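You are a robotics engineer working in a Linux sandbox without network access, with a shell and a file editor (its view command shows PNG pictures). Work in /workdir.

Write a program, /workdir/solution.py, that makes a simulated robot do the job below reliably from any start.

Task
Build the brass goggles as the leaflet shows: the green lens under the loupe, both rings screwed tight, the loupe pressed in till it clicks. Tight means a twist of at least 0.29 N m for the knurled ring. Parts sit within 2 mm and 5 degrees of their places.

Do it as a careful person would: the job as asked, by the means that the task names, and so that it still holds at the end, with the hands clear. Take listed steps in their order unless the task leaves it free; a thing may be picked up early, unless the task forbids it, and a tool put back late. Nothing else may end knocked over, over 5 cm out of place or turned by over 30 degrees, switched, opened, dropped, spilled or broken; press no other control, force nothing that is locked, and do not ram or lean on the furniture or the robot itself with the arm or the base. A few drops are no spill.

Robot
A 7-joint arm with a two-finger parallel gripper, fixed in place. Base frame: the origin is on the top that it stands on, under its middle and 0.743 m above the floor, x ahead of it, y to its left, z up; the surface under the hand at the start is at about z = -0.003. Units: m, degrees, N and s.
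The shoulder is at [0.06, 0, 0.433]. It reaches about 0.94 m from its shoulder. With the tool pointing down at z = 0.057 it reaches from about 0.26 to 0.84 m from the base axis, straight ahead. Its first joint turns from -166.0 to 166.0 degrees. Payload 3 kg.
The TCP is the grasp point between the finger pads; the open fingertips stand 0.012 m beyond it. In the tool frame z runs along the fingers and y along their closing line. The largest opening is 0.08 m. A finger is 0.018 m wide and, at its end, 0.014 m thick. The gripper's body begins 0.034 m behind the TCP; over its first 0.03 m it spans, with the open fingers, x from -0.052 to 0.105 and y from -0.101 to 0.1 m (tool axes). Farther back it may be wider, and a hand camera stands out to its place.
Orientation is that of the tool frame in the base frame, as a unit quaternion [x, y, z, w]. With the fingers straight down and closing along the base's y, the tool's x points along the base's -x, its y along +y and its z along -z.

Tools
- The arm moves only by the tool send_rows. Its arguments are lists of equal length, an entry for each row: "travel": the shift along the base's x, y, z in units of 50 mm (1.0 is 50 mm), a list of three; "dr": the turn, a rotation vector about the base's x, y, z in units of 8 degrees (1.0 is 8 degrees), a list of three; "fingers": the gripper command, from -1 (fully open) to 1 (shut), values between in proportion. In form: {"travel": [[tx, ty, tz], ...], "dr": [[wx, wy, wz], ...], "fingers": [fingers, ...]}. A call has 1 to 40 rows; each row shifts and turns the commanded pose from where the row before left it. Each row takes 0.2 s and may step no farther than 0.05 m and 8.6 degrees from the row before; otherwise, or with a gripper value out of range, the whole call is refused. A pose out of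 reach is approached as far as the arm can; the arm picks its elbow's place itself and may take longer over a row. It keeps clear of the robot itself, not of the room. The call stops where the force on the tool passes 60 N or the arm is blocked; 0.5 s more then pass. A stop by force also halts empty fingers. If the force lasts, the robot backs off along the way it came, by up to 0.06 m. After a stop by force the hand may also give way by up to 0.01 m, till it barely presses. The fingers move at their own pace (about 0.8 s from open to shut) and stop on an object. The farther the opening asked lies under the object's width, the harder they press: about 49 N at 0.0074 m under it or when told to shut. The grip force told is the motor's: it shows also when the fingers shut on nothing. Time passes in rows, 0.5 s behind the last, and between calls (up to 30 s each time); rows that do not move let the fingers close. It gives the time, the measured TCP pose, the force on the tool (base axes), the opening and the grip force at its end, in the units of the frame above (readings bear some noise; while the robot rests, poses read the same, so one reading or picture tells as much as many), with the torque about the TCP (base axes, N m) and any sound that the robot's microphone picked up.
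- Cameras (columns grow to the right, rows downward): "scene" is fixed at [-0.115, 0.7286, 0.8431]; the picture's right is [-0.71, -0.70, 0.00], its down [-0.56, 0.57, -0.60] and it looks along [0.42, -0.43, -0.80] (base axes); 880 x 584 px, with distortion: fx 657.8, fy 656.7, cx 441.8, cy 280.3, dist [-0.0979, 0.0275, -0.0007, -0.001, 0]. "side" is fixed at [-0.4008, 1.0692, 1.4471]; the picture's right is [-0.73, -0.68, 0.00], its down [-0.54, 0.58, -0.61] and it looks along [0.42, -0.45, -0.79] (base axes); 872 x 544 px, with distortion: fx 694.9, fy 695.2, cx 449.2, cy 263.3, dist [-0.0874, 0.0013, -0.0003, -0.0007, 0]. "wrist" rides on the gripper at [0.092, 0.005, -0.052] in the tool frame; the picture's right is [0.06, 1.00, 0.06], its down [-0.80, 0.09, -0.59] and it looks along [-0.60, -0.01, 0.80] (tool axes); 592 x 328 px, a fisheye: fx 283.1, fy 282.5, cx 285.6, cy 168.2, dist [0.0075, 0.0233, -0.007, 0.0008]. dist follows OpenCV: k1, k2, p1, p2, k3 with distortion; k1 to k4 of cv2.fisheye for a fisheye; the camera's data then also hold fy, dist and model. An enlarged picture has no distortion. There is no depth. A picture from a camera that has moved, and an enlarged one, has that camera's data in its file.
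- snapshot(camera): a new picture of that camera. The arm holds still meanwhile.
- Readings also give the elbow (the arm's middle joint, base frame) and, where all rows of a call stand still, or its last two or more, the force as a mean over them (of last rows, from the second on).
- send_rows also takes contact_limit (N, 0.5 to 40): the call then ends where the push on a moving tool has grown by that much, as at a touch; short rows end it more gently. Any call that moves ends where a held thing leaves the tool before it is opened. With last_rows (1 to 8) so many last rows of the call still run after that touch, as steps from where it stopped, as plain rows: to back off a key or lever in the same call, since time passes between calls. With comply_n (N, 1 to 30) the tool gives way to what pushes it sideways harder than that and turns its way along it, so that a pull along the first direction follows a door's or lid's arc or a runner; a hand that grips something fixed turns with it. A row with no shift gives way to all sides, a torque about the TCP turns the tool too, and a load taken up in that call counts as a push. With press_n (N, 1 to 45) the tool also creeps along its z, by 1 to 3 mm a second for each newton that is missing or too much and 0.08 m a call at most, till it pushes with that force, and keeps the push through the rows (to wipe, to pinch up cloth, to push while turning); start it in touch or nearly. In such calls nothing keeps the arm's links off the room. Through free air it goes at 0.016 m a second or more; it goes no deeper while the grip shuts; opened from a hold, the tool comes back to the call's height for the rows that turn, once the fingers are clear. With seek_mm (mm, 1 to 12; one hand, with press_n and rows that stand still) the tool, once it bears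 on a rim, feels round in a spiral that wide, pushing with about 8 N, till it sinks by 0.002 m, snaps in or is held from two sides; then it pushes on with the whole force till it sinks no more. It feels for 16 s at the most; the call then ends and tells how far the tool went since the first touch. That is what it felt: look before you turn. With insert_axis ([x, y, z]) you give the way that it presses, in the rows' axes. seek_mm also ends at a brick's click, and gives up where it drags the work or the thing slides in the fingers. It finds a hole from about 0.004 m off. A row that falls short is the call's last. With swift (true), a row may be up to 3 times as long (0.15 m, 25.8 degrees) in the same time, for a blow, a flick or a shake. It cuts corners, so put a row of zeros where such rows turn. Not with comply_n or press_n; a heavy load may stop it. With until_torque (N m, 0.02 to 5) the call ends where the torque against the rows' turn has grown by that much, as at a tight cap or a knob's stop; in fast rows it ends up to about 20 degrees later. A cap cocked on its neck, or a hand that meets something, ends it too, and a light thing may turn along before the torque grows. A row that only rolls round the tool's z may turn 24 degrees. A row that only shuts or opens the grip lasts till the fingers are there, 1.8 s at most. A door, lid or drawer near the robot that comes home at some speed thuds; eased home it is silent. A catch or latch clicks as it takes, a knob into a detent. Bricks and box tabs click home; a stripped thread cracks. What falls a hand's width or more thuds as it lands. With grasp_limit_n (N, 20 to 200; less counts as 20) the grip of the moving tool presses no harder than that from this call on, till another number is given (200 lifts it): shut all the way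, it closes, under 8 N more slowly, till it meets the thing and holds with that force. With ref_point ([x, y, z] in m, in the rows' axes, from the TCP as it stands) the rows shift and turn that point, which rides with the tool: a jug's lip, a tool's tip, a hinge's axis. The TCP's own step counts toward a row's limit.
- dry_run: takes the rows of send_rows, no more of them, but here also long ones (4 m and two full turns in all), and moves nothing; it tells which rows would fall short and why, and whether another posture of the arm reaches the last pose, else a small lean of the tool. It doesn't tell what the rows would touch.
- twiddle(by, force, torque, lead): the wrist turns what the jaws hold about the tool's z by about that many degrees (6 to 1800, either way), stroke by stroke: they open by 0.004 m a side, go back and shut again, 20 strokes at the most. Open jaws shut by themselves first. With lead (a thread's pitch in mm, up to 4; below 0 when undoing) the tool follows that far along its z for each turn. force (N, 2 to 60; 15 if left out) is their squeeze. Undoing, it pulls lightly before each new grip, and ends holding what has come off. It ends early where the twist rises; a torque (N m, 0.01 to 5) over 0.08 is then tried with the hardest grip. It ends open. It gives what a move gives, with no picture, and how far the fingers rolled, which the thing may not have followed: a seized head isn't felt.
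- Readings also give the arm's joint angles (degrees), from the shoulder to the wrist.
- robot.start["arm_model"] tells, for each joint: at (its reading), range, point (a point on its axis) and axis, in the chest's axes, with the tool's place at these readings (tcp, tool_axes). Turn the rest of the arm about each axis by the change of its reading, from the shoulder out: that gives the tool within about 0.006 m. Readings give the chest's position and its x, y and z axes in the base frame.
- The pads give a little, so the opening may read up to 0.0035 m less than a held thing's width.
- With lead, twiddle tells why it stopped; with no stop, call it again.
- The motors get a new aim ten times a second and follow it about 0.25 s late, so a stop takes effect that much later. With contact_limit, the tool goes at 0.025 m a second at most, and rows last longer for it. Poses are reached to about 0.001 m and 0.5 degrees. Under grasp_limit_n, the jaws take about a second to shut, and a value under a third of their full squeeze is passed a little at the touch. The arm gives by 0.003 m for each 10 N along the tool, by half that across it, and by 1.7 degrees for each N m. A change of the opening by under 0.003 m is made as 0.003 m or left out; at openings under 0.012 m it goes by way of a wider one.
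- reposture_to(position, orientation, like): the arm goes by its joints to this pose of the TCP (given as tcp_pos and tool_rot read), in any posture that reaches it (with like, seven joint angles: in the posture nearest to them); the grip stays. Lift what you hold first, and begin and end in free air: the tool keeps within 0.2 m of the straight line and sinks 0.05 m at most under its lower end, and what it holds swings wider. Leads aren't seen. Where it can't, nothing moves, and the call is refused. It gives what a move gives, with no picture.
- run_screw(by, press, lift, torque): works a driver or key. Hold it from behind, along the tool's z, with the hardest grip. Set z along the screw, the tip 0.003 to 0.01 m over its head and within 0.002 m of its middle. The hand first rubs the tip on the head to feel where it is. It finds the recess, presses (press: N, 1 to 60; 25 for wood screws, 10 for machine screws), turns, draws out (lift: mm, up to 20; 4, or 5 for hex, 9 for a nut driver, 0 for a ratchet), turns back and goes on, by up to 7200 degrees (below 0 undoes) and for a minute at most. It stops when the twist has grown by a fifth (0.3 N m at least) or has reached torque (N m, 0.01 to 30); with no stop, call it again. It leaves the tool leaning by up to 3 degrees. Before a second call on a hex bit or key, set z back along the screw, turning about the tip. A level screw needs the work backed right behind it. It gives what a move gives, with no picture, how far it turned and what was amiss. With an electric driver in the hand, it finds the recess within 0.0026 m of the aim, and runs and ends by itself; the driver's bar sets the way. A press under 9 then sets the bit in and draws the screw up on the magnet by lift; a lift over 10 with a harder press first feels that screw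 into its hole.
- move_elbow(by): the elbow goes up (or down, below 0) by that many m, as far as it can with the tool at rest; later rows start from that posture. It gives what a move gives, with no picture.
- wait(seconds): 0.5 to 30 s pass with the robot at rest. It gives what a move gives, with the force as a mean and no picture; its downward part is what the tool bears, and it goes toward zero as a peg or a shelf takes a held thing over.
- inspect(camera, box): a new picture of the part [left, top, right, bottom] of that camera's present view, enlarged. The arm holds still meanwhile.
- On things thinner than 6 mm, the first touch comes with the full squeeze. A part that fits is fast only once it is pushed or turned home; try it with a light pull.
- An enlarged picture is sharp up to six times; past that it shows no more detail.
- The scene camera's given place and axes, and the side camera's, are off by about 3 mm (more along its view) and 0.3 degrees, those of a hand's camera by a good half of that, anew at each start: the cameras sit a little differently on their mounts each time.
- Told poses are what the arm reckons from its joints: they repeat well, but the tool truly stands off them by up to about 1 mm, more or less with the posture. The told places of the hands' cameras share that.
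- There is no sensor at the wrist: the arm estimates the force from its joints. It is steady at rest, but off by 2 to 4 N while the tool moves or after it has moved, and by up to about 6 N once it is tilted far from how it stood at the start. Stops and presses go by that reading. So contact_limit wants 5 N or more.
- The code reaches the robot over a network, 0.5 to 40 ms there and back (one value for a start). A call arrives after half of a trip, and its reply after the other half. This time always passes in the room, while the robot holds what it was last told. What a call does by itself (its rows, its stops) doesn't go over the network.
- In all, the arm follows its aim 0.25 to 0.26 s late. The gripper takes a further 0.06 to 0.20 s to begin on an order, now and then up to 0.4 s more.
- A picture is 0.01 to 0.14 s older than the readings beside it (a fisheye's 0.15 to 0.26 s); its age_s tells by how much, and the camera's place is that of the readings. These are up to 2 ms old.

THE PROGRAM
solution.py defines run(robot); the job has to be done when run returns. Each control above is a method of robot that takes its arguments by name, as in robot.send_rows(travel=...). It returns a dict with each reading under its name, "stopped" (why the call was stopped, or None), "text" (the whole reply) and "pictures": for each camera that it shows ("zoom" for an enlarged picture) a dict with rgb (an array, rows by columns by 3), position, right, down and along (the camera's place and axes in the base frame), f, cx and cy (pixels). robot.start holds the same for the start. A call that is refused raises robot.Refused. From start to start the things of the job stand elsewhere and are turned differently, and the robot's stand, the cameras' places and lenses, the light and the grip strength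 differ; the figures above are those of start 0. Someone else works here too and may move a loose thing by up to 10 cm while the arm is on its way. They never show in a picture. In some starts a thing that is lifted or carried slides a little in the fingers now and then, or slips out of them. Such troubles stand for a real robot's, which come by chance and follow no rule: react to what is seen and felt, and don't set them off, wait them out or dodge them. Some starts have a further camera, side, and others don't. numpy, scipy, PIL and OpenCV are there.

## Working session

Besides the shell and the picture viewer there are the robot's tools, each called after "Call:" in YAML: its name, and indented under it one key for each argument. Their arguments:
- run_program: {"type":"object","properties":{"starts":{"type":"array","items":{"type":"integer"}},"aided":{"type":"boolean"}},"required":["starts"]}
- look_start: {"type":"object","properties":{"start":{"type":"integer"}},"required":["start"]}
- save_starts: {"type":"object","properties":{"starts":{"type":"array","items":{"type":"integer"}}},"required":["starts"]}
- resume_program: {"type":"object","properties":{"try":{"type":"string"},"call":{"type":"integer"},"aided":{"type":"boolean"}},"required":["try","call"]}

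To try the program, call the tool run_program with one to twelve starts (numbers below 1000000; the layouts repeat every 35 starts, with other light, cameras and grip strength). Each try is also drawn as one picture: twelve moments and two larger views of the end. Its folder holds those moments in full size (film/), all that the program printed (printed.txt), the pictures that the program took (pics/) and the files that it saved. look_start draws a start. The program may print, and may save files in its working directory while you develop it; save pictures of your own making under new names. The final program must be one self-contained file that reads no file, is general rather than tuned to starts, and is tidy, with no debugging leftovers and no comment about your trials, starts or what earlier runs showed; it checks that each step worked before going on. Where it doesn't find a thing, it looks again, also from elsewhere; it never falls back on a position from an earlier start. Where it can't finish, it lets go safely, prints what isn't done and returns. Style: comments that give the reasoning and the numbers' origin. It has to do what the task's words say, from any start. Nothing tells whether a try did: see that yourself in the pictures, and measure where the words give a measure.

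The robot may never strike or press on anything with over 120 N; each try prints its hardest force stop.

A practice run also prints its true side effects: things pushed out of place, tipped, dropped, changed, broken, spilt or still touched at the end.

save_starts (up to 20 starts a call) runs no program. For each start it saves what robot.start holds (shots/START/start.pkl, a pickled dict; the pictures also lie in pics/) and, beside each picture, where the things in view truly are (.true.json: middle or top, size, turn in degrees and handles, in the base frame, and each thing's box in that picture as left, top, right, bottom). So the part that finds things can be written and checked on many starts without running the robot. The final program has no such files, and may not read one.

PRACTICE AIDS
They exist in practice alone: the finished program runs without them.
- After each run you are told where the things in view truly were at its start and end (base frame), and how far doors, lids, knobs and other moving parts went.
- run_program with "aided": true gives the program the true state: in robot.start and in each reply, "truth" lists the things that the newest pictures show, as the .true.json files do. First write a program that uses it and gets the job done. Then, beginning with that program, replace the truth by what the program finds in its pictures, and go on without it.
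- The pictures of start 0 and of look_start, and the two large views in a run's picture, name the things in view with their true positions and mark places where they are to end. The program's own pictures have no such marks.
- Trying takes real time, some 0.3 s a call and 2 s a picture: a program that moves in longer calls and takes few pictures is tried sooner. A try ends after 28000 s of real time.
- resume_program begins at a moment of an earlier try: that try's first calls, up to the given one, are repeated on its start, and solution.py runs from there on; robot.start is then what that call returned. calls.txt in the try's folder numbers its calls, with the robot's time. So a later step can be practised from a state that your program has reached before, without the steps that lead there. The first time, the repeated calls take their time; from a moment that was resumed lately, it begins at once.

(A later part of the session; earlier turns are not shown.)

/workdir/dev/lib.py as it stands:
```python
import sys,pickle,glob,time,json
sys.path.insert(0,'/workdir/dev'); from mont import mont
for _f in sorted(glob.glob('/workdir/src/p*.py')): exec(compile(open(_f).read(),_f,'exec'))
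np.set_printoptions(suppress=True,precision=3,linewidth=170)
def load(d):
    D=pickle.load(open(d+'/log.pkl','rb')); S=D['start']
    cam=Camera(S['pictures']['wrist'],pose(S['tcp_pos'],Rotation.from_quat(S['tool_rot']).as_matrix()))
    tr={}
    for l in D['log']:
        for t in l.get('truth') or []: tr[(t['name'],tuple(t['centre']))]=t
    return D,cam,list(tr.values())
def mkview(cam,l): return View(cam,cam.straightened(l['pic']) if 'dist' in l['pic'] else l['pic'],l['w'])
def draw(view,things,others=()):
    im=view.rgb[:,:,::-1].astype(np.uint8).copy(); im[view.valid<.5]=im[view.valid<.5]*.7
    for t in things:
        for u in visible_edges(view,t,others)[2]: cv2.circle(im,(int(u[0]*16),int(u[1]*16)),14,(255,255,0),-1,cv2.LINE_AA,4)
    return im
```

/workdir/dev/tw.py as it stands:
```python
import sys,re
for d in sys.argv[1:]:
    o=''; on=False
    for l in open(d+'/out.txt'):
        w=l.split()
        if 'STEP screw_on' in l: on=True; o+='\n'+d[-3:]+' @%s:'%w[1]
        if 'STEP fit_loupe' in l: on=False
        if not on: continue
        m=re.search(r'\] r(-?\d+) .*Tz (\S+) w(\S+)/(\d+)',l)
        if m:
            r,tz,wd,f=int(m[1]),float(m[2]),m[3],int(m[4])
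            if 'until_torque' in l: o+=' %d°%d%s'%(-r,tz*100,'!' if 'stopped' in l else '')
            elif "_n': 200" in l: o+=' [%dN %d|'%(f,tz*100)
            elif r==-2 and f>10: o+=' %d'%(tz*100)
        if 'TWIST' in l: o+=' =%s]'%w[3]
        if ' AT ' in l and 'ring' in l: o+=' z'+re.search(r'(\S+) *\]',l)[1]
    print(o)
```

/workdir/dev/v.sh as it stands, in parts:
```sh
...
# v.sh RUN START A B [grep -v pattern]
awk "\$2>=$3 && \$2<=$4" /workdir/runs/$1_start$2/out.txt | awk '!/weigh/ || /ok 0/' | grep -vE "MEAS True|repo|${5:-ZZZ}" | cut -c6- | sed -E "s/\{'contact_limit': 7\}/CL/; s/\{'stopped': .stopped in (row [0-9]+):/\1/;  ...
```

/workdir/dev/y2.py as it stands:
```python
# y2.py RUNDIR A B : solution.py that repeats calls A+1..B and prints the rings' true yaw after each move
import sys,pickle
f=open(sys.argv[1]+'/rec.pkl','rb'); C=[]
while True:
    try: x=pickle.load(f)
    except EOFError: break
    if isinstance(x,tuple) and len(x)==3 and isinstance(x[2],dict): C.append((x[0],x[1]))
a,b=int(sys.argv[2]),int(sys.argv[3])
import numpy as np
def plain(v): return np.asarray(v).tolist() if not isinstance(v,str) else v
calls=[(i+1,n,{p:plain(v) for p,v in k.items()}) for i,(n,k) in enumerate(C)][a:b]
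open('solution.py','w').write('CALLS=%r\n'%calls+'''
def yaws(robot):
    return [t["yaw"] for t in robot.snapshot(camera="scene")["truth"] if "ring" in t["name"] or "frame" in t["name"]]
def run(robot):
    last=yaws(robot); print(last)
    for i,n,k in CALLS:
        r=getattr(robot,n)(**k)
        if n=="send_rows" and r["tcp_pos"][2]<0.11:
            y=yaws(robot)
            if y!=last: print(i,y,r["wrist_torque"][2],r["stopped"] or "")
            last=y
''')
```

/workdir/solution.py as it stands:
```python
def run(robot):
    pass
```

Call:
resume_program:
  try: "031_start323"
  call: 312

```text
start 323: the program ran to its end; ended at 562 s after 0 calls; force stops 0; side effects: none; picture: runs/038_start323/film.png
truly, at the start (base frame, m): red lens middle [0.438, 0.36, 0.003], turned -18.0 degrees; lens guard middle [0.286, 0.587, 0.0], turned 65.0 degrees; green lens middle [0.21, 0.467, 0.003], turned 95.0 degrees; lens guard middle [0.409, 0.639, 0.0], turned 33.0 degrees; knurled ring middle [0.391, 0.053, 0.004], turned 118.0 degrees; knurled ring middle [0.4, 0.211, 0.004], turned -156.0 degrees; clip-on loupe middle [0.33, 0.155, 0.005], turned -39.0 degrees; goggle frame middle [0.323, 0.422, 0.02], turned -91.0 degrees
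truly, at the end (base frame, m): red lens middle [0.321, 0.462, 0.034], turned -4.0 degrees; lens guard middle [0.321, 0.461, 0.039], turned 24.0 degrees; green lens middle [0.32, 0.383, 0.034], turned 77.0 degrees; lens guard middle [0.32, 0.384, 0.039], turned 30.0 degrees; knurled ring middle [0.32, 0.383, 0.038], turned -176.0 degrees; knurled ring middle [0.321, 0.461, 0.042], turned -135.0 degrees; clip-on loupe middle [0.33, 0.155, 0.005], turned -39.0 degrees; goggle frame middle [0.323, 0.422, 0.02], turned -91.0 degrees; leaflet middle [0.631, 0.507, 0.133], turned -90.0 degrees
```

Call:
resume_program:
  try: "031_start323"
  call: 315

```text
start 323: the program ran to its end; ended at 567 s after 0 calls; force stops 0; side effects: none; picture: runs/039_start323/film.png
truly, at the start (base frame, m): red lens middle [0.438, 0.36, 0.003], turned -18.0 degrees; lens guard middle [0.286, 0.587, 0.0], turned 65.0 degrees; green lens middle [0.21, 0.467, 0.003], turned 95.0 degrees; lens guard middle [0.409, 0.639, 0.0], turned 33.0 degrees; knurled ring middle [0.391, 0.053, 0.004], turned 118.0 degrees; knurled ring middle [0.4, 0.211, 0.004], turned -156.0 degrees; clip-on loupe middle [0.33, 0.155, 0.005], turned -39.0 degrees; goggle frame middle [0.323, 0.422, 0.02], turned -91.0 degrees
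truly, at the end (base frame, m): red lens middle [0.321, 0.462, 0.034], turned -4.0 degrees; lens guard middle [0.321, 0.461, 0.039], turned 24.0 degrees; green lens middle [0.32, 0.383, 0.034], turned 77.0 degrees; lens guard middle [0.32, 0.384, 0.039], turned 30.0 degrees; knurled ring middle [0.32, 0.383, 0.038], turned -176.0 degrees; knurled ring middle [0.321, 0.461, 0.042], turned -135.0 degrees; clip-on loupe middle [0.33, 0.155, 0.005], turned -39.0 degrees; goggle frame middle [0.323, 0.422, 0.02], turned -91.0 degrees; leaflet middle [0.631, 0.507, 0.133], turned -90.0 degrees
```

```bash
cd /workdir && cat src/p5_pilot.py; sed -n 1,80p src/p6_scout.py
```

```text
class Room:
    """The furniture as a map of heights, and the distance from it throughout the arm's reach."""
    CELL, RADIUS, CEILING = 7 * MM, 1.05, 0.62

    def __init__(self, hub, level, cloud):
        self.level, self.marks = level, cKDTree(cloud[:, :2])
        steps = np.arange(-self.RADIUS, self.RADIUS, self.CELL)
        self.corner = hub + (steps[0], steps[0], level)
        cells = hub[:2] + np.column_stack(grid(steps, steps)).reshape(len(steps), -1, 2)
        heights = np.full(cells.shape[:2], -1.0)
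        cloud = cloud[(cloud[:, 2] > level + 0.022) & (length((cloud - hub)[:, :2]) < 1)]
        indices = np.round((cloud - self.corner)[:, :2] / self.CELL).astype(int)
        np.maximum.at(heights, tuple(indices.T), cloud[:, 2])
        heights = np.maximum(ndimage.grey_closing(heights, 4), self.leaflet_and_wall(cells, cloud))
        # On the robot's own plate stand the arm's column and, behind it, a pole.
        heights[length(cells - hub[:2]) < 0.08] = 0.45
        heights[length(cells - (-0.16, 0.17)) < 0.05] = self.CEILING
        self.heights = heights
        # Layer by layer; a byte holds whole mm up to 140, which is as far as anything looks.
        self.field = np.full((int(self.CEILING / self.CELL) + 1, *heights.shape), 140, np.uint8)
        for layer in range(len(self.field)):
            across = cells_from(heights >= level + (layer - 0.5) * self.CELL).clip(0, 20)
            for up, above in enumerate(self.field[layer:layer + 20]):
                above[:] = np.minimum(above, np.sqrt(across ** 2 + up ** 2) * self.CELL / MM + 0.5)

    def leaflet_and_wall(self, cells, cloud):
        """Blank paper and plaster have no edges, so the leaflet's slope is drawn through its
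        print, and the wall that it stands against is put up behind its ridge."""
        tall, sheet = cloud[cloud[:, 2] > self.level + 0.09], []
        for trio in RANDOM.choice(tall, (300, 3)) if len(tall) else ():
            normal = unit(np.cross(*(trio[1:] - trio[0])))
            near = tall[np.abs((tall - trio[0]) @ normal) < 4 * MM]
            if 0.25 < abs(normal[2]) < 0.75 and len(near) > len(sheet):
                sheet = near
        if len(sheet) < 100:
            return -1
        centre = sheet.mean(0)
        normal = np.linalg.eigh(np.cov(sheet.T))[1][:, 0]
        slope = -normal[:2] / normal[2]
        sideways = unit(slope[::-1] * (1, -1))
        first, last = np.percentile(sheet[:, :2] @ sideways, (0.5, 99.5)) + (-0.02, 0.02)
        ridge = np.percentile(sheet[:, 2], 99.5) + 0.015
        plane = centre[2] + (cells - centre[:2]) @ slope
        paper = np.where((cells @ sideways > first) & (cells @ sideways < last), plane, -1)
        return np.where(plane > ridge + 0.05, self.CEILING, np.minimum(paper, ridge))

    def distance(self, points):
        x, y, z = np.moveaxis((points - self.corner) / self.CELL, -1, 0)
        return ndimage.map_coordinates(self.field, (z, x, y), float, order=1, mode="nearest") * MM


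def unease(gap, comfort):
    """A cost that grows from 0 at a comfortable gap to 1 at none."""
    return (1 - gap / comfort).clip(0) ** 2


class Pilot:
    """Chooses among poses of the tool and brings the arm there without touching anything."""

    def __init__(self, arm, camera, things):
        self.arm, self.chain, self.hand, self.things = arm, arm.chain, camera.hand, things
        self.hub = self.chain.points[0] * (1, 1, 0)
        self.room = Room(self.hub, 0, np.zeros((0, 3)))
        self.held = None        # the thing in the fingers, with its pose in the tool frame
        self.whim = 0           # chance's share in a choice, lest one that failed be made again

    def gap(self, centres, radii, floor=0.0):
        """For each set of balls, its least distance from the room and the known things."""
        # The map is good to about 4 mm.
        gaps = np.minimum(self.room.distance(centres) - 4 * MM,
                          centres[..., 2] - self.room.level - floor)
        for thing in (PLATE, *self.things.values()):
            near = length(centres - thing.middle) < thing.extent + radii + 0.03
            gaps[near] = np.minimum(gaps[near], thing.distance(centres[near]))
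        return (gaps - radii).min(-1)

    def tool_gap(self, tools, parts, floor=0.0):
        return np.concatenate([self.gap(carried(batch, parts[:, :3]), parts[:, 3], floor)
                               for batch in np.array_split(tools, len(tools) // 200 + 1)])

    def arm_gap(self, postures):
        parts = self.chain.arm_balls(postures)
        return self.gap(parts[..., :3], parts[..., 3])

    def weigh(self, goals, costs, backs, openings):
        """Adds to each goal's cost for crowding and for awkward joints, on a straight way in
        from `backs` behind it. Gives the costs, infinite where the hand or the arm doesn't
        fit, and the postures from which to go in. A cost of 1 is a mild dislike."""
        costs = np.array(np.broadcast_to(costs, len(goals)), float)
        ways = [pose(share * backs) @ goals for share in (0, 0.15, 0.4, 0.7, 1)]
        fingers = np.vstack([finger_balls(opening) for opening in openings])
        for parts, floor, least, comfort in ((self.hand, 0, 2, 30), (fingers, -1, 0.3, 6)):
            gaps = np.where(np.isfinite(costs), comfort, 0.0)
            for tools in ways:
                live = gaps > least
                gaps[live] = np.minimum(gaps[live], self.tool_gap(tools[live], parts, floor) / MM)
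            costs += np.where(gaps > least, 4 * unease(gaps, comfort), np.inf)
        live = np.argsort(costs)[:min(np.isfinite(costs).sum(), 160)]
        best, postures = np.full(len(goals), np.inf), np.zeros((len(goals), 7))
        outward = bearing(goals[live, :3, 3] - self.hub)
        seeds = [np.outer(outward, np.eye(7)[0]) + (0, 20, 0, 130, twist, 40, roll)
                 for twist, roll in itertools.product((-80, 0, 80), (-135, 45))]
        for seed in [self.arm.posture, *seeds] if len(live) else ():
            outer, reached = self.chain.solve(seed, ways[-1][live], 35, spare=True)
            inner, inside = self.chain.solve(outer, goals[live], 6)
            margin = np.minimum(self.chain.margin(outer), self.chain.margin(inner))
            gaps = np.minimum(self.arm_gap(outer), self.arm_gap(inner))
            trip = np.abs(outer - self.arm.posture) @ (1, 1, 1, 1, 1, 1, 0.5) / 150
            total = costs[live] + 3 * unease(margin, 20) + 3 * unease(gaps, 0.04) + trip
            better = reached & inside & (margin > 2) & (gaps > 5 * MM) & (total < best[live])
            best[live[better]], postures[live[better]] = total[better], outer[better]
        return best, postures

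    def roll_room(self, goals, postures):
        """How far the tool can roll either way from each goal, up to 85 degrees."""
        room = np.full(len(goals), 85)
        for way in (-1, 1):
            rolled = postures
            for roll in range(5, 90, 10):
                tools = goals @ turn(way * roll * Z)
                rolled, reached = self.chain.solve(rolled, tools, 6)
                gaps = np.minimum(self.tool_gap(tools, self.hand), self.arm_gap(rolled))
                free = reached & (self.chain.margin(rolled) > 3) & (gaps > 5 * MM)
                room = np.where(free, room, room.clip(0, max(roll - 10, 0)))
        return room

    def travel_gap(self, postures):
        """The least gap round the arm, the hand and its load in each posture. They also stay
        as high as a loose part stands, in case one has been moved into the way."""
        parts = [self.hand, finger_balls(self.arm.opening)]
        if self.held:
            points = self.held.points()[::5]
            parts.append(np.c_[points, np.zeros(len(points))])
        tools = self.chain.forward(postures)[0]
        return np.minimum(self.tool_gap(tools, np.vstack(parts), 0.02), self.arm_gap(postures))

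    def route(self, posture):
        """A clear chain of postures to this one, or None. Low ways are tried first, so that what
        slips out doesn't fall far; then ever wilder ones: higher, nearer the hub, with more
        stops and with the elbow anyhow."""
        ends = np.array([self.arm.posture, posture])
        end_gaps, best_gain, best = self.travel_gap(ends), 0.15 * MM, None
        ways = [(2, 0, 0), (2, 0.11, 0), (4, 0.11, 0), (2, 0.16, 0), (4, 0.16, 0), (2, 0.24, 0)]
        for count, height, wild in ways + [(4, 0.11, wild) for wild in np.linspace(0.3, 1, 30)]:
            seeds = np.linspace(*ends, count)
            tools = self.chain.forward(seeds)[0]
            spokes = (tools[:, :3, 3] - self.hub) * (1, 1, 0)
            higher, inward = wild * RANDOM.random((2, count, 1))
            shifts = ((height + 0.3 * higher - tools[:, 2, 3:]).clip(0) * Z
                      + inward * (0.38 * unit(spokes) - spokes))
            vias, reached = self.chain.solve(RANDOM.normal(seeds, 15 * wild), pose(shifts) @ tools,
                                             25, spare=wild > 0.6)
            stops = [ends[0], *vias[reached & (length(shifts) > 5 * MM)], ends[1]]
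            path = np.vstack([np.linspace(first, last, int(np.abs(last - first).max() / 1.5) + 5)
                              for first, last in zip(stops, stops[1:])])
            # 12 mm are wanted. From an end that has less, the gap has to grow with each degree
            # of the way; half a mm is ample.
            gaps = self.travel_gap(path)
            gains = (gaps[:, None] - end_gaps + MM) / (length(path[:, None] - ends) + 0.1)
            gain = gains[gaps < 12 * MM].max(1).min(initial=MM)
            if gain > best_gain:
                best_gain, best = gain, stops[1:]
            if gain > MM / 2:
                break
        return best

    def reach(self, goals, costs, backs=np.zeros(3), openings=None):
        """Goes to `backs` behind the best of the goals, and tells which one that is."""
        costs = costs + self.whim * RANDOM.random(len(goals))
        costs, postures = self.weigh(goals, costs, backs, openings or [self.arm.opening])
        for index in np.argsort(costs)[:min(np.isfinite(costs).sum(), 8)]:
            stops = self.route(postures[index])
            if stops and all(self.arm.swing(stop) for stop in stops):
                return index
        raise NoRoom("the hand finds no room there")


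# ---------------------------------------------------------------------------------------
# Finding things
# ---------------------------------------------------------------------------------------

SHAPES = {"frame": FRAME, "stand": STAND, "green lens": GREEN_LENS, "red lens": RED_LENS,
          "first ring": RING, "second ring": RING, "first guard": GUARD, "second guard": GUARD,
          "loupe": LOUPE}
REACH = 0.92    # no part farther from the first axis could be taken
FOUND = 0.55    # a right fit finds some 0.8 of a thing's edges, a wrong one under 0.45


class Scout:
    """Looks for things with the hand camera and keeps their poses up to date."""

    def __init__(self, arm, camera, pilot):
        self.arm, self.camera, self.pilot, self.things = arm, camera, pilot, pilot.things
        self.last_seen = {}
        self.cloud = None       # points on the edges of the furniture
        self.cast = None        # the tint that grey has in the pictures
        self.bench = None       # the part of the bench that is known to bear things

    def photo(self):
        self.arm.rest()
        picture = self.arm.robot.snapshot(camera="wrist")["pictures"]["wrist"]
        return View(self.camera, self.camera.straightened(picture), self.arm.opening)

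    def zoom(self, point, radius):
        self.arm.rest()
        box = self.camera.box(self.arm.tool, point, radius)
        picture = self.arm.robot.inspect(camera="wrist", box=box)["pictures"]["zoom"]
        return View(self.camera, picture, self.arm.opening)

    def viewpoints(self, point, distance, count):
        """Stops at so many places, well apart, from which the camera has a point in sight. The
        line of sight is 30 degrees off the fingers' direction, where they hide nothing."""
        heading, lean, farther = grid(np.arange(0, 360, 15), (-20, -5, 10, 25), (1, 1.25, 1.6))
        focus = self.camera.mount[:3, 3] + np.outer(distance * farther, carried(turn(-30 * Y), Z))
        goals = pose(point) @ pointing_down(heading, lean) @ pose(-focus)
        sights = (goals @ self.camera.mount)[:, :3, 3] - point
        costs = (lean / 20) ** 2 + 6 * (farther - 1)
        for _ in range(count):
            index = self.pilot.reach(goals, costs)
            yield
            costs = costs + 10 * unease(angle_between(sights, sights[index]), 70)

    def close_views(self, point, radius, count):
        return [self.zoom(point, radius)
                for _ in self.viewpoints(point, max(0.145, 2.5 * radius), count)]

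    def sweep(self):
        """Plain pictures of the whole bench from two arcs round the arm's first axis. The arcs
        lie above the leaflet (0.3 high) and short of the wall; the fixed camera, which is
        aimed at the work, tells on which side of the robot the bench is."""
        scene, hub = self.arm.robot.start["pictures"]["scene"], self.pilot.hub
        sight = np.divide(scene["along"], -scene["along"][2])
        middle = bearing(scene["position"] + scene["position"][2] * sight - hub)
        bearings = middle + np.linspace(-65, 80, 9)
        here = bearing(self.arm.tool[:3, 3] - hub)
        if wrapped(here - bearings.mean()) > 0:
            bearings = bearings[::-1]
        views = []
        for azimuth, (radius, height, lean) in itertools.product(bearings, ((0.3, 0.37, 25),
                                                                           (0.42, 0.45, 10))):
            goal = (pose(hub) @ turn(azimuth * Z) @ pose((radius, 0, height))
                    @ pointing_down(180, lean))
            with contextlib.suppress(Setback):          # the robot's pole may be in the way
                self.pilot.reach(goal[None], 0)
                views.append(self.photo())
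        return views

    def others(self, *names):
        return [thing for key, thing in self.things.items() if key not in names]

    def measure(self, name, views, guess, spread, tries=12):
        """Notes a thing's exact pose if the views show it near the guess; tells if they do."""
        others = self.others(name, "jig")       # the jig's model is too coarse to hide anything
        if self.pilot.held:
            others.append(self.pilot.held.at(self.arm.tool @ self.pilot.held.pose))
```

```bash
cd /workdir && sed -n 309,319p runs/031_start323/calls.txt; cat > dev/y4.py <<'E'
import sys,pickle,numpy as np
np.set_printoptions(suppress=True,precision=1,linewidth=200)
f=open(sys.argv[1]+'/rec.pkl','rb'); C=[]
while True:
    try: x=pickle.load(f)
    except EOFError: break
    if isinstance(x,tuple) and len(x)==3 and isinstance(x[2],dict): C.append(x)
for i,(n,k,r) in list(enumerate(C,1))[int(sys.argv[2])-1:int(sys.argv[3])]:
    if n=='reposture_to':
        print(i,r['time_s'],np.array(k['like']),r['joint angles'],r['text'].split('\n')[-1])
E
python dev/y4.py runs/031_start323 295 320; cat dev/st.py
```

```text
309 559.3 s send_rows
310 560.7 s reposture_to
311 561.7 s wait
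312 561.8 s inspect
313 566.2 s reposture_to
314 567.2 s wait
315 567.2 s inspect
316 574.4 s reposture_to
317 575.8 s send_rows
318 578.3 s send_rows
319 579.2 s send_rows
295 542.3 [ 12.4  24.1  11.3 150.3 -37.1   7.4 -38.5] [11.9, 24.0, 11.7, 150.4, -36.5, 7.3, -39.1] chest axes: [[1.0, 0.0, 0.0], [0.0, 1.0, 0.0], [0.0, 0.0, 1.0]]
296 544.5 [ 35.   35.8  21.4 126.9 -33.7  22.7 -39.1] [34.8, 35.8, 21.5, 126.9, -33.8, 22.7, -38.8] chest axes: [[1.0, 0.0, 0.0], [0.0, 1.0, 0.0], [0.0, 0.0, 1.0]]
297 545.3 [ 37.4  39.7  18.5 125.  -35.9  20.3 -37.4] [37.0, 39.7, 18.6, 125.1, -36.1, 20.3, -37.1] chest axes: [[1.0, 0.0, 0.0], [0.0, 1.0, 0.0], [0.0, 0.0, 1.0]]
310 560.7 [ 33.5  36.2  23.5 126.7 -27.8  19.6 -41.2] [33.0, 36.4, 24.0, 126.5, -28.2, 19.9, -41.0] chest axes: [[1.0, 0.0, 0.0], [0.0, 1.0, 0.0], [0.0, 0.0, 1.0]]
313 566.2 [  33.5   34.2   24.1  127.4  -31.8   29.4 -171.5] [32.1, 34.5, 25.4, 127.3, -33.4, 29.9, -170.3] chest axes: [[1.0, 0.0, 0.0], [0.0, 1.0, 0.0], [0.0, 0.0, 1.0]]
316 574.4 [  30.5   40.9   25.   124.3  -43.6   23.6 -129. ] [29.9, 41.1, 25.7, 124.1, -44.5, 24.3, -128.5] chest axes: [[1.0, 0.0, 0.0], [0.0, 1.0, 0.0], [0.0, 0.0, 1.0]]
exec(open('/workdir/dev/lib.py').read())
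ALL={s.name:s for s in (FRAME,JIG,STAND,LOUPE,RING,GUARD,RED_LENS,GREEN_LENS)}
def record(d):
    f=open(d+'/rec.pkl','rb'); D=pickle.load(f)
    with contextlib.suppress(EOFError):
        while True: D['rec'].append(pickle.load(f))
    return D
def decoded(r):
    r=dict(r)
    if r.get('pictures'): r['pictures']={k:dict(p,rgb=cv2.imdecode(p['rgb'],1) if p['rgb'].ndim<3 else p['rgb']) for k,p in r['pictures'].items()}
    return r
class Refused(Exception): pass
class Done(BaseException): pass
class Replay:
    Refused=Refused
    def __init__(s,d,stop=10**9): D=record(d); s.start=D['start']; s.rec=D['rec']; s.i=0; s.stop=stop
    def __getattr__(s,name):
        def f(**k):
            if s.i>=min(s.stop,len(s.rec)): raise Done('end')
            n,a,r=s.rec[s.i]
            if n!=name:
                if name=='reposture_to': return decoded(s.rec[s.i-1][2])
                while s.rec[s.i][0]=='reposture_to': s.i+=1
                n,a,r=s.rec[s.i]
                if n!=name: raise Done(f'diverged at {s.i} {n} {name}')
            s.i+=1
            if isinstance(r,str): raise Refused(r)
            return decoded(r)
        return f
def restore(d,f):
    B=Builder(Replay(d)); S=pickle.load(open(d+'/'+f,'rb')); T=lambda t:t and Thing(ALL[t[0]],t[1],t[2])
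    B.things.update({k:T(t) for k,t in S['things'].items()}); B.pilot.held=T(S['held']); B.arm.posture=S['posture']; B.arm.opening=S['opening']
    B.scout.camera.error=S['err']; B.scout.cast=S.get('cast',np.zeros(2)); B.pilot.room=Room(*pickle.load(open(d+'/room.pkl','rb')))
    B.scout.bench=Delaunay(np.vstack([B.pilot.hub,*map(Thing.points,B.scout.others())])[:,:2])
    return B,S
def views_at(B,first,last):
    rec=[r for r in B.arm.robot.rec if not isinstance(r[2],str)]; V=[]; c=B.scout.camera
    for n,a,r in rec[first-1:last]:
        if n=='inspect': V.append(View(c,decoded(r)['pictures']['zoom'],r.get('gripper_width',w)))
        elif n=='snapshot': V.append(View(c,c.straightened(decoded(r)['pictures']['wrist']),r.get('gripper_width',w)))
        else: w=r['gripper_width']
    return V
def cast_of(d):
    import os
    B,S=restore(d,'st%d.pkl'%sorted(int(os.path.basename(f)[2:-4]) for f in glob.glob(d+'/st*.pkl'))[1])
    rec=[r for r in B.arm.robot.rec if not isinstance(r[2],str)]
    return ColourPlan(B.scout.on_bench(B.pilot.hub),REACH,views_at(B,2,[i for i,r in enumerate(rec) if r[0]=='inspect'][0])).cast
```

Call:
resume_program:
  try: "031_start323"
  call: 316

```text
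start 323: the program ran to its end; ended at 575 s after 0 calls; force stops 0; side effects: none; picture: runs/040_start323/film.png
truly, at the start (base frame, m): red lens middle [0.438, 0.36, 0.003], turned -18.0 degrees; lens guard middle [0.286, 0.587, 0.0], turned 65.0 degrees; green lens middle [0.21, 0.467, 0.003], turned 95.0 degrees; lens guard middle [0.409, 0.639, 0.0], turned 33.0 degrees; knurled ring middle [0.391, 0.053, 0.004], turned 118.0 degrees; knurled ring middle [0.4, 0.211, 0.004], turned -156.0 degrees; clip-on loupe middle [0.33, 0.155, 0.005], turned -39.0 degrees; goggle frame middle [0.323, 0.422, 0.02], turned -91.0 degrees
truly, at the end (base frame, m): red lens middle [0.321, 0.462, 0.034], turned -4.0 degrees; lens guard middle [0.321, 0.461, 0.039], turned 24.0 degrees; green lens middle [0.32, 0.383, 0.034], turned 77.0 degrees; lens guard middle [0.32, 0.384, 0.039], turned 30.0 degrees; knurled ring middle [0.32, 0.383, 0.038], turned -176.0 degrees; knurled ring middle [0.321, 0.461, 0.042], turned -135.0 degrees; clip-on loupe middle [0.33, 0.155, 0.005], turned -39.0 degrees; goggle frame middle [0.323, 0.422, 0.02], turned -91.0 degrees; leaflet middle [0.631, 0.507, 0.133], turned -90.0 degrees
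```

```bash
cd /workdir && python dev/y2.py runs/031_start323 316 319 && sed -i 's/if "ring" in t\["name"\] or "frame" in t\["name"\]/if "ring" in t["name"] or "guard" in t["name"]/' solution.py && cut -c1-300 solution.py
```

```text
CALLS=[(317, 'send_rows', {'travel': [[0.0, 0.0, 0.0], [0.0, 0.0, 0.0]], 'dr': [[0.0, 0.0, 0.0], [0.0, 0.0, 0.0]], 'fingers': [-0.5152075183959521, -0.5152075183959521]}), (318, 'send_rows', {'travel': [[0.0, 5.551115123125783e-16, -0.07999999999999996], [0.0, 5.551115123125783e-16, -0.0799999999999

def yaws(robot):
    return [t["yaw"] for t in robot.snapshot(camera="scene")["truth"] if "ring" in t["name"] or "guard" in t["name"]]
def run(robot):
    last=yaws(robot); print(last)
    for i,n,k in CALLS:
        r=getattr(robot,n)(**k)
        if n=="send_rows" and r["tcp_pos"][2]<0.11:
            y=yaws(robot)
            if y!=last: print(i,y,r["wrist_torque"][2],r["stopped"] or "")
            last=y
```

Call:
resume_program:
  try: "031_start323"
  call: 316
  aided: true

```text
start 323: the program ran to its end; ended at 580 s after 7 calls; force stops 0; side effects: the hand isn't clear of gg guard; picture: runs/041_start323/film.png
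truly, at the start (base frame, m): red lens middle [0.438, 0.36, 0.003], turned -18.0 degrees; lens guard middle [0.286, 0.587, 0.0], turned 65.0 degrees; green lens middle [0.21, 0.467, 0.003], turned 95.0 degrees; lens guard middle [0.409, 0.639, 0.0], turned 33.0 degrees; knurled ring middle [0.391, 0.053, 0.004], turned 118.0 degrees; knurled ring middle [0.4, 0.211, 0.004], turned -156.0 degrees; clip-on loupe middle [0.33, 0.155, 0.005], turned -39.0 degrees; goggle frame middle [0.323, 0.422, 0.02], turned -91.0 degrees
truly, at the end (base frame, m): red lens middle [0.321, 0.462, 0.034], turned -4.0 degrees; lens guard middle [0.321, 0.461, 0.039], turned 24.0 degrees; green lens middle [0.32, 0.383, 0.034], turned 77.0 degrees; lens guard middle [0.32, 0.384, 0.039], turned 30.0 degrees; knurled ring middle [0.32, 0.383, 0.038], turned -176.0 degrees; knurled ring middle [0.321, 0.461, 0.042], turned -135.0 degrees; clip-on loupe middle [0.33, 0.155, 0.005], turned -39.0 degrees; goggle frame middle [0.323, 0.422, 0.02], turned -91.0 degrees; leaflet middle [0.631, 0.507, 0.133], turned -90.0 degrees
[24.0, 30.0, -176.0, -135.0]
```

```bash
cd /workdir && cat > solution.py <<'E'
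def run(robot):
    pass
E
```

```text
(no output)
```

Call:
resume_program:
  try: "031_start323"
  call: 317

```text
start 323: the program ran to its end; ended at 576 s after 0 calls; force stops 0; side effects: none; picture: runs/042_start323/film.png
truly, at the start (base frame, m): red lens middle [0.438, 0.36, 0.003], turned -18.0 degrees; lens guard middle [0.286, 0.587, 0.0], turned 65.0 degrees; green lens middle [0.21, 0.467, 0.003], turned 95.0 degrees; lens guard middle [0.409, 0.639, 0.0], turned 33.0 degrees; knurled ring middle [0.391, 0.053, 0.004], turned 118.0 degrees; knurled ring middle [0.4, 0.211, 0.004], turned -156.0 degrees; clip-on loupe middle [0.33, 0.155, 0.005], turned -39.0 degrees; goggle frame middle [0.323, 0.422, 0.02], turned -91.0 degrees
truly, at the end (base frame, m): red lens middle [0.321, 0.462, 0.034], turned -4.0 degrees; lens guard middle [0.321, 0.461, 0.039], turned 24.0 degrees; green lens middle [0.32, 0.383, 0.034], turned 77.0 degrees; lens guard middle [0.32, 0.384, 0.039], turned 30.0 degrees; knurled ring middle [0.32, 0.383, 0.038], turned -176.0 degrees; knurled ring middle [0.321, 0.461, 0.042], turned -135.0 degrees; clip-on loupe middle [0.33, 0.155, 0.005], turned -39.0 degrees; goggle frame middle [0.323, 0.422, 0.02], turned -91.0 degrees; leaflet middle [0.631, 0.507, 0.133], turned -90.0 degrees
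```

Call:
resume_program:
  try: "031_start323"
  call: 318

```text
start 323: the program ran to its end; ended at 578 s after 0 calls; force stops 0; side effects: the hand isn't clear of gg guard; picture: runs/043_start323/film.png
truly, at the start (base frame, m): red lens middle [0.438, 0.36, 0.003], turned -18.0 degrees; lens guard middle [0.286, 0.587, 0.0], turned 65.0 degrees; green lens middle [0.21, 0.467, 0.003], turned 95.0 degrees; lens guard middle [0.409, 0.639, 0.0], turned 33.0 degrees; knurled ring middle [0.391, 0.053, 0.004], turned 118.0 degrees; knurled ring middle [0.4, 0.211, 0.004], turned -156.0 degrees; clip-on loupe middle [0.33, 0.155, 0.005], turned -39.0 degrees; goggle frame middle [0.323, 0.422, 0.02], turned -91.0 degrees
truly, at the end (base frame, m): red lens middle [0.321, 0.462, 0.034], turned -4.0 degrees; lens guard middle [0.321, 0.461, 0.039], turned 24.0 degrees; green lens middle [0.32, 0.383, 0.034], turned 77.0 degrees; lens guard middle [0.32, 0.384, 0.039], turned 30.0 degrees; knurled ring middle [0.32, 0.383, 0.038], turned -176.0 degrees; knurled ring middle [0.321, 0.461, 0.042], turned -135.0 degrees; clip-on loupe middle [0.33, 0.155, 0.005], turned -39.0 degrees; goggle frame middle [0.323, 0.422, 0.02], turned -91.0 degrees; leaflet middle [0.631, 0.507, 0.133], turned -90.0 degrees
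```

```bash
cd /workdir && cat > solution.py <<'E'
def run(robot):
    robot.wait(seconds=1.5)
E
```

```text
(no output)
```

Call:
resume_program:
  try: "031_start323"
  call: 318

```text
start 323: the program ran to its end; ended at 580 s after 1 calls; force stops 0; side effects: the hand isn't clear of gg guard; picture: runs/044_start323/film.png
truly, at the start (base frame, m): red lens middle [0.438, 0.36, 0.003], turned -18.0 degrees; lens guard middle [0.286, 0.587, 0.0], turned 65.0 degrees; green lens middle [0.21, 0.467, 0.003], turned 95.0 degrees; lens guard middle [0.409, 0.639, 0.0], turned 33.0 degrees; knurled ring middle [0.391, 0.053, 0.004], turned 118.0 degrees; knurled ring middle [0.4, 0.211, 0.004], turned -156.0 degrees; clip-on loupe middle [0.33, 0.155, 0.005], turned -39.0 degrees; goggle frame middle [0.323, 0.422, 0.02], turned -91.0 degrees
truly, at the end (base frame, m): red lens middle [0.321, 0.462, 0.034], turned -4.0 degrees; lens guard middle [0.321, 0.461, 0.039], turned 24.0 degrees; green lens middle [0.32, 0.383, 0.034], turned 77.0 degrees; lens guard middle [0.32, 0.384, 0.039], turned 30.0 degrees; knurled ring middle [0.32, 0.383, 0.038], turned -176.0 degrees; knurled ring middle [0.321, 0.461, 0.042], turned -135.0 degrees; clip-on loupe middle [0.33, 0.155, 0.005], turned -39.0 degrees; goggle frame middle [0.323, 0.422, 0.02], turned -91.0 degrees; leaflet middle [0.631, 0.507, 0.133], turned -90.0 degrees
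```

```bash
cd /workdir && cat > solution.py <<'E'
import numpy as np
def run(robot):
    def go(n,t=(0,0,0),r=0,w=0.059,**k):
        x=robot.send_rows(travel=[[a/50/n for a in t]]*n,dr=[[0,0,r/8/n]]*n,fingers=[1-2*w/0.08]*n,**k)
        print(np.round(np.array(x['tcp_pos'])*1e3,1),x['force'],x['wrist_torque'][2],x['gripper_width'],x['stopped'])
    go(5,(0,0,45)); go(6,(-1.2,-78.6,0)); go(8,(0,0,-47),contact_limit=7)
    go(2,w=0,grasp_limit_n=200)
    for i in range(8): go(1,r=-4.2,w=0)
    go(2); go(5,(0,0,100))
E
```

```text
(no output)
```

Call:
resume_program:
  try: "031_start323"
  call: 319

```text
start 323: the program ran to its end; ended at 595 s after 14 calls; force stops 0; side effects: none; picture: runs/045_start323/film.png
truly, at the start (base frame, m): red lens middle [0.438, 0.36, 0.003], turned -18.0 degrees; lens guard middle [0.286, 0.587, 0.0], turned 65.0 degrees; green lens middle [0.21, 0.467, 0.003], turned 95.0 degrees; lens guard middle [0.409, 0.639, 0.0], turned 33.0 degrees; knurled ring middle [0.391, 0.053, 0.004], turned 118.0 degrees; knurled ring middle [0.4, 0.211, 0.004], turned -156.0 degrees; clip-on loupe middle [0.33, 0.155, 0.005], turned -39.0 degrees; goggle frame middle [0.323, 0.422, 0.02], turned -91.0 degrees
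truly, at the end (base frame, m): red lens middle [0.321, 0.461, 0.034], turned -2.0 degrees; lens guard middle [0.321, 0.461, 0.039], turned 23.0 degrees; green lens middle [0.319, 0.383, 0.034], turned 76.0 degrees; lens guard middle [0.319, 0.383, 0.039], turned 69.0 degrees; knurled ring middle [0.319, 0.383, 0.038], turned -175.0 degrees; knurled ring middle [0.321, 0.461, 0.042], turned -133.0 degrees; clip-on loupe middle [0.33, 0.155, 0.005], turned -39.0 degrees; goggle frame middle [0.323, 0.422, 0.02], turned -92.0 degrees; leaflet middle [0.631, 0.507, 0.133], turned -90.0 degrees
[320.9 461.7  93.5] [1.2, 0.8, 0.5] -0.08 0.058 None
[319.7 382.8  93.7] [0.2, 0.4, 0.3] 0.02 0.058 None
[319.8 383.   46. ] [1.3, -0.2, 0.6] -0.01 0.058 None
[319.8 383.   45.9] [1.0, -0.4, 0.4] -0.01 0.0525 None
[319.5 383.1  45.9] [1.6, 0.5, 1.2] -0.06 0.0525 None
[319.6 383.   45.9] [0.5, 0.7, 1.1] -0.04 0.0525 None
[319.6 383.   45.9] [1.2, 0.8, 0.0] -0.08 0.0525 None
[319.6 383.   45.8] [0.2, 1.6, 2.1] 0.07 0.0525 None
[319.  383.   45.9] [-0.2, 1.2, 0.7] 0.08 0.0525 None
[319.3 383.   45.9] [-0.5, 0.5, -0.2] 0.15 0.0525 None
[318.6 383.1  46. ] [-3.7, -0.9, 1.8] 0.33 0.0525 None
[318.6 383.2  46. ] [-4.2, -0.6, 1.4] 0.55 0.0525 None
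[318.7 383.1  46. ] [-0.3, 0.3, 0.1] -0.04 0.0585 None
[319.8 382.7 146.3] [1.3, 0.1, 0.9] 0.07 0.0585 None
```

```bash
cd /workdir
grep -h -B3 -A1 "SETBACK the fingers" runs/031_start3*/out.txt runs/028_start3*/out.txt runs/027_start3*/out.txt | grep -v -e weigh -e MEAS | sed -E "s/\{'contact_limit': 7\}/CL/" | tr -s ' ' | cut -c1-170 | head -70; grep -h SETBACK runs/031_start3*/out.txt runs/028_start3*/out.txt runs/027_start3*/out.txt | cut -d' ' -f3- | sed 's/^[0-9 ]*//' | sort | uniq -c | sort -rn
```

```text
 872 178 send t320 [0. 0. 0.] r0 p [188.6 243.9 75.8] F [1.2, 3.0, 2.6] Tz -0.26 w52.2/0 
 874 179 send t323 [-10.5 -17.1 -55.4] r0 CL p [177.4 226.8 20.4] F [-0.2, 1.9, 2.5] Tz -0.12 w52.2/0 
 874 180 send t325 [-1.7 -2.8 -7.4] r0 CL p [176.1 225. 15.8] F [1.2, -0.8, 1.3] Tz -0.23 w52.2/0 
 874 180 SETBACK the fingers met something on their way to the second guard
 875 182 send t327 [0. 0. 0.] r0 p [176.1 225. 15.8] F [1.2, -0.7, 1.4] Tz -0.23 w52.2/0 
--
 751 182 send t331 [ 0. 0.5 -60.2] r0 CL p [318. 30.3 14.9] F [0.8, -1.1, 0.5] Tz 0.32 w56.8/0 
 752 183 send t333 [ 0. 0. -8.1] r0 CL p [318.4 30.3 6.4] F [0.8, -0.4, 0.1] Tz 0.42 w56.8/0 
 753 184 send t335 [0. 0. 0.] r0 {'grasp_limit_n': 35} p [318.1 30.2 6.1] F [0.8, -0.5, 0.0] Tz 0.42 w0.0/37 
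 753 184 SETBACK the fingers missed the first guard
 754 186 send t338 [0. 0. 0.] r0 p [318.1 30.2 6. ] F [0.8, -0.4, 0.1] Tz 0.42 w9.9/0 
--
 918 297 send t507 [ 0.7 -0.7 -58.1] r-0 CL p [ 255.1 -400.2 16.7] F [1.0, 1.5, -1.0] Tz -0.05 w63.1/0 
 919 298 send t508 [ 0. 0. -8.1] r0 CL p [ 254.7 -400.7 9. ] F [0.3, 2.0, -1.2] Tz -0.08 w63.1/0 
 920 299 send t511 [0. 0. 0.] r0 {'grasp_limit_n': 35} p [ 254.6 -400.8 8.9] F [0.3, 1.9, -1.2] Tz -0.08 w0.2/0 
 920 299 SETBACK the fingers missed the first ring
 921 301 send t513 [0. 0. 0.] r0 p [ 254.6 -400.7 8.8] F [0.3, 1.9, -1.2] Tz -0.08 w10.2/0 
--
 768 174 send t329 [0. 0. 0.] r0 p [424.6 710.4 71.4] F [1.3, -1.0, 1.3] Tz 0.03 w51.6/0 
 769 175 send t332 [ 9.9 16.4 -56.4] r0 CL p [433.5 727. 16.1] F [2.0, -0.4, 0.7] Tz 0.01 w51.6/0 
 770 176 send t334 [ 1.4 1.8 -7.8] r0 CL p [433.4 725.5 10.1] F [0.6, 0.2, 0.2] Tz -0.08 w51.6/0 
 770 176 SETBACK the fingers met something on their way to the second guard
 771 178 send t336 [0. 0. 0.] r0 p [433.4 725.4 10. ] F [0.6, 0.2, 0.2] Tz -0.08 w51.6/0 
--
 682 172 send t305 [ -0.3 -0.3 -57. ] r0 CL p [477.4 266.6 22.9] F [0.6, 2.0, -2.0] Tz 0.23 w51.1/0 
 683 173 send t306 [-0. 0. -8.1] r0 CL p [477.5 266.8 14.2] F [0.9, 1.4, -1.0] Tz 0.36 w51.1/0 
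 684 174 send t309 [0. 0. 0.] r0 {'grasp_limit_n': 35} p [477.5 266.8 14.3] F [0.9, 1.4, -1.1] Tz 0.36 w0.0/12 
 684 174 SETBACK the fingers missed the first guard
 685 176 send t312 [0. 0. 0.] r0 p [477.5 266.8 14.3] F [1.0, 1.3, -1.1] Tz 0.36 w10.1/0 
     22 SETBACK the hand finds no room there
      5 SETBACK the part slipped out of the fingers
      4 SETBACK the red lens does not go into its seat
      3 SETBACK the first guard has shifted
      2 SETBACK the second ring is no longer where it was
      2 SETBACK the red lens is no longer where it was
      2 SETBACK the red lens has shifted
      2 SETBACK the fingers missed the first guard
      2 SETBACK the fingers met something on their way to the second guard
      1 SETBACK the fingers missed the first ring
```

```bash
cd /workdir && python dev/tw.py runs/031_start320 | fold -w 200; dev/v.sh 031 319 172 182; dev/v.sh 028 313 170 178;  sed -n 80,219p src/p6_scout.py
```

```text
320 @266: z-0.8 170°15! [57N 19| 17 15 25 24 18 26 25 18 21 31 28 23 19 34 =0.05] 170°27 [57N 36| 35 42 30 22 28 36 34 16 27 21 36 36 34 19 =0.09] 170°22 170°24 [57N 26| 32 32 28 24 28 35 32 22 32 34 
31 44 34 34 =0.15] 170°37 [57N 21| 18 17 32 30 25 38 28 33 37 28 23 36 31 15 =0.04] 170°8! [56N 47| 79 119 =0.70] z-0.1
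320 @430: z-0.9 170°45 [57N 43| 46 38 44 35 31 40 27 39 19 16 27 28 38 37 =0.11] 170°38 [57N 26| 39 32 51 40 26 32 28 24 28 33 37 30 30 27 =0.11] 170°35 [57N 35| 37 37 24 26 36 45 24 28 26 37 26 17 30
 34 =0.13] 170°32 [57N 36| 39 28 19 24 35 26 26 11 21 17 24 26 41 37 =0.00] 170°11! [57N 33| 90 107 =0.57] z-0.
174 FIT#28 0.86 goggle frame [395.1 271.9 -3.4] tilt0.0 yaw-6.7 d [-0.4 0.5 -0.4] r [0. 0. 0.]
174 FIT#29 0.92 lens guard [431.2 266.9 33.1] tilt0.1 yaw53.2 d [-1.1 -0.5 -0.4] r [-0.1 0.1 -0. ]
174 FIT#30 0.74 lens guard [431.1 266.9 43.1] tilt179.8 yaw53.2 d [-0.1 -0. -0.7] r [-0.1 -0.1 0. ]
174 AT first guard True [-0.4 -0.8 -0.3] tilt0.1
174 STEP mount second guard 1
174 STEP mount red lens 1 8
174 AT red lens True [ 0.6 -0.4 0.3] tilt0.2
177 FIT#31 0.91 lens guard [173.4 219.9 -3.1] tilt0.2 yaw-0.8 d [ 1.3 2.8 -3.5] r [-0.1 0.2 -0.1]
177 FIT#32 0.67 lens guard [173.5 220. 7. ] tilt179.3 yaw-0.8 d [-0. 0. -0.5] r [-0.2 0.5 0. ]
178 jaws p [188.6 243.9 75.8] F [1.2, 3.0, 2.6] Tz -0.26 w52.2/0 
179 [-10.5 -17.1 -55.4] r0 CL p [177.4 226.8 20.4] F [-0.2, 1.9, 2.5] w52.2/0 
180 [-1.7 -2.8 -7.4] r0 CL p [176.1 225. 15.8] F [1.2, -0.8, 1.3] Tz -0.23 w52.2/0 
180 SETBACK the fingers met something on their way to the second guard
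182 jaws p [176.1 225. 15.8] F [1.2, -0.7, 1.4] Tz -0.23 w52.2/0 
173 FIT#31 0.89 lens guard [434.2 726.7 -7.6] tilt0.4 yaw7.4 d [ 0.3 4. -1.8] r [-0.2 -0.3 0. ]
173 FIT#32 0.67 lens guard [434.1 726.7 2.3] tilt178.3 yaw7.4 d [-0. -0.2 -0.5] r [-1.3 -0.3 -0. ]
174 jaws p [424.6 710.4 71.4] F [1.3, -1.0, 1.3] w51.6/0 
175 [ 9.9 16.4 -56.4] r0 CL p [433.5 727. 16.1] F [2.0, -0.4, 0.7] w51.6/0 
176 [ 1.4 1.8 -7.8] r0 CL p [433.4 725.5 10.1] F [0.6, 0.2, 0.2] w51.6/0 
176 SETBACK the fingers met something on their way to the second guard
178 jaws p [433.4 725.4 10. ] F [0.6, 0.2, 0.2] w51.6/0 
            others.append(self.pilot.held.at(self.arm.tool @ self.pilot.held.pose))
        share, thing = fit(views, guess, spread, others, tries)
        if thing.shape in (GUARD, RING):        # upside down they look much the same
            share, thing = max((share, thing), fit(views, thing.flipped(), spread, others, 3),
                               key=lambda result: result[0])
        elif thing.shape in ROUND and thing.tilt > 90:     # a lens has two equal faces
            thing = thing.flipped()
        if share < FOUND or not plausible(views, thing, others):
            return False
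        if thing.shape is GUARD:
            places = thing.pose @ turn(np.outer(np.arange(-30, 30), Z))
            thing = thing.at(places[outline_scores(views, SPOKES, places, thing.size, MM).argmax()])
        self.things[name] = thing
        return True

    def guesses(self, name, views, plan, thorough=False, among=False):
        """The likeliest places of a thing. The edges of known things would mislead the search,
        so they are left out; right `among` them, the thing is told apart by its colour."""
        shape, known = SHAPES[name], self.others(name)
        views = [view.only(shape, self.cast) if among else view.without(known) for view in views]
        spread = freedom(2, 3, 10, 8) if thorough or shape is LOUPE else freedom(2, 1, 0, 3)
        guesses = search(views, plan, shape, self.things["frame"].size, spread, known,
                         12 if thorough or shape is LOUPE else 4, thorough)
        return [guess for guess in guesses if length(guess[1].middle - self.pilot.hub) < REACH][:5]

    def confirm(self, name, guess):
        """Looks closely at a guess, and notes the thing if it is there or lies anyhow near by."""
        try:
            views = self.close_views(guess.middle, 0.06, 3)
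        except Setback:
            return False
        spread = freedom(3, 3, 8, 6)
        if self.measure(name, views, guess, spread, 4):
            return True
        plan = Plan(self.on_bench(guess.middle), 0.055)
        return any(self.measure(name, views, other, spread, 3) for among in (False, True)
                   for score, other in self.guesses(name, views, plan, True, among) if score > 0.3)

    def on_bench(self, point):
        return np.r_[point[:2], self.pilot.room.level]

    def lose(self, name, thing):
        self.things.pop(name, None)
        self.last_seen[name] = thing

    def where(self, name):
        """A thing as last seen. One that is missing is sought round where it last was, and
        then all over the bench."""
        if name not in self.things:
            if not any(self.confirm(name, guess) for guess in self.seek(name)):
                raise Setback(f"the {name} is nowhere to be seen")
            self.map_room(self.cloud, self.pilot.room.level)
        return self.things[name]

    def look_again(self, name):
        """Where a thing that was just let go has come to lie."""
        if not self.confirm(name, self.things[name]):
            self.lose(name, self.things[name])
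        return self.where(name)

    def seek(self, name):
        """Yields places at which a missing thing is worth a close look, the likeliest first."""
        if name in self.last_seen:
            last = self.last_seen[name]
            centre = self.on_bench(last.middle)
            views = [self.photo() for _ in self.viewpoints(centre, 0.3, 3)]
            guesses = self.guesses(name, views, ColourPlan(centre, 0.25, views))
            # The jig and the stand have the parts' own colours, so they are searched regardless.
            hideouts = [last.middle]
            hideouts += [self.things["jig"].point(x, 0, 35) for x in (-95, -35, 35, 95)]
            hideouts += [thing.point(0, 0, 30) for thing in self.others() if thing.shape is STAND]
            guesses += [(0.52 - 1.5 * length((point - centre)[:2]),
                         last.at(pose(point - last.middle) @ last.pose)) for point in hideouts]
            guesses.sort(key=lambda guess: -guess[0])
            yield from (guess for score, guess in guesses if score > 0.3)
        views = self.sweep()
        guesses = self.guesses(name, views, ColourPlan(self.on_bench(self.pilot.hub), REACH, views))
        yield from (guess for score, guess in guesses if score > 0.3)

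    def map_room(self, cloud, level):
        """Maps the furniture. Points over the known things are left out, and so are the thinly
        strewn false points that gather round them."""
        known = np.vstack([self.pilot.hub] + [np.vstack([thing.middle, thing.points()])
                                              for thing in self.others()])
        away = cKDTree(known[:, :2]).query(cloud[:, :2])[0]
        company = cKDTree(cloud).query_ball_point(cloud, 0.02, return_length=True)
        self.cloud = cloud[(away > np.where(company < 12, 0.06, 0.012))
                           & (PLATE.distance(cloud) > 0.02)]
        self.pilot.room = Room(self.pilot.hub, level, self.cloud)

    def gauge_frame(self, guess):
        """Measures the frame, and with it the kit's size, the bench's level and the camera's
        error; tells whether the guess was the frame."""
        pads, views = [], []
        # Only views from different distances tell the frame's size from the camera's tilt.
        for _ in itertools.chain(*(self.viewpoints(guess.middle, far, 3) for far in (0.34, 0.17))):
            views.append(self.zoom(guess.middle, 0.08))
            pads = pads or [self.zoom(carried(self.arm.tool, side * 0.045 * Y), 0.02)
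                            for side in (-1, 1)]
        calibrate(self.camera, pads, [], guess)
        # Only the socket tells the frame's two ends apart.
        fits = [fit(views, guess.at(guess.pose @ turn(half * Z)), freedom(3, 4, 0, 1.5, 0.015))
                for half in (0, 180)]
        share, frame = calibrate(self.camera, pads, views, max(fits, key=lambda one: one[0])[1])
        self.things.update(frame=frame, jig=Thing(JIG, frame.pose, frame.size))
        return share > 0.45

    def take_stock(self):
        """Maps the bench and finds the frame, the loupe's stand and the parts."""
        views = self.sweep()
        plan = ColourPlan(self.pilot.hub - 3 * MM * Z, REACH, views)
        guesses = search(views, plan, FRAME, 1, freedom(3, 4, 0, 3, 0.04))
        if not guesses:
            raise Setback("the goggle frame is nowhere to be seen")
        self.map_room(edge_cloud(views), guesses[0][1].pose[2, 3])
        if not any(self.gauge_frame(guess) for _, guess in guesses):
            raise Setback("the goggle frame is nowhere to be seen")
        # With the camera's error known, the same pictures give a truer map.
        level = self.things["frame"].pose[2, 3]
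        plan = ColourPlan(self.pilot.hub + level * Z, REACH, views)
        self.cast = plan.cast
        for name in list(SHAPES)[1:]:
            for score, guess in self.guesses(name, views, plan):
                if guess.shape in ROUND and guess.tilt < 5 and score > 0.7:
                    self.things[name] = guess
                if name in self.things or self.confirm(name, guess):
                    break
        self.map_room(edge_cloud(views), level)
        self.bench = Delaunay(np.vstack([self.pilot.hub, *map(Thing.points, self.others())])[:, :2])

    def clear_spots(self):
        """Some spots on the bench with nothing near, at an easy distance; and their costs."""
        steps = np.arange(-REACH, REACH, 0.03)
        spots = self.on_bench(self.pilot.hub) + np.column_stack(grid(steps, steps, 0))
        spots = spots[self.bench.find_simplex(spots[:, :2]) >= 0]
        gaps = np.min([self.pilot.room.marks.query(spots[:, :2])[0]]
                      + [thing.distance(spots) for thing in (PLATE, *self.others())], 0)
        costs = 15 * unease(gaps, 0.12) + ((length(spots - self.pilot.hub) - 0.48) / 0.15) ** 2
        best = costs.argsort()[:20]
        return spots[best], costs[best]
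```

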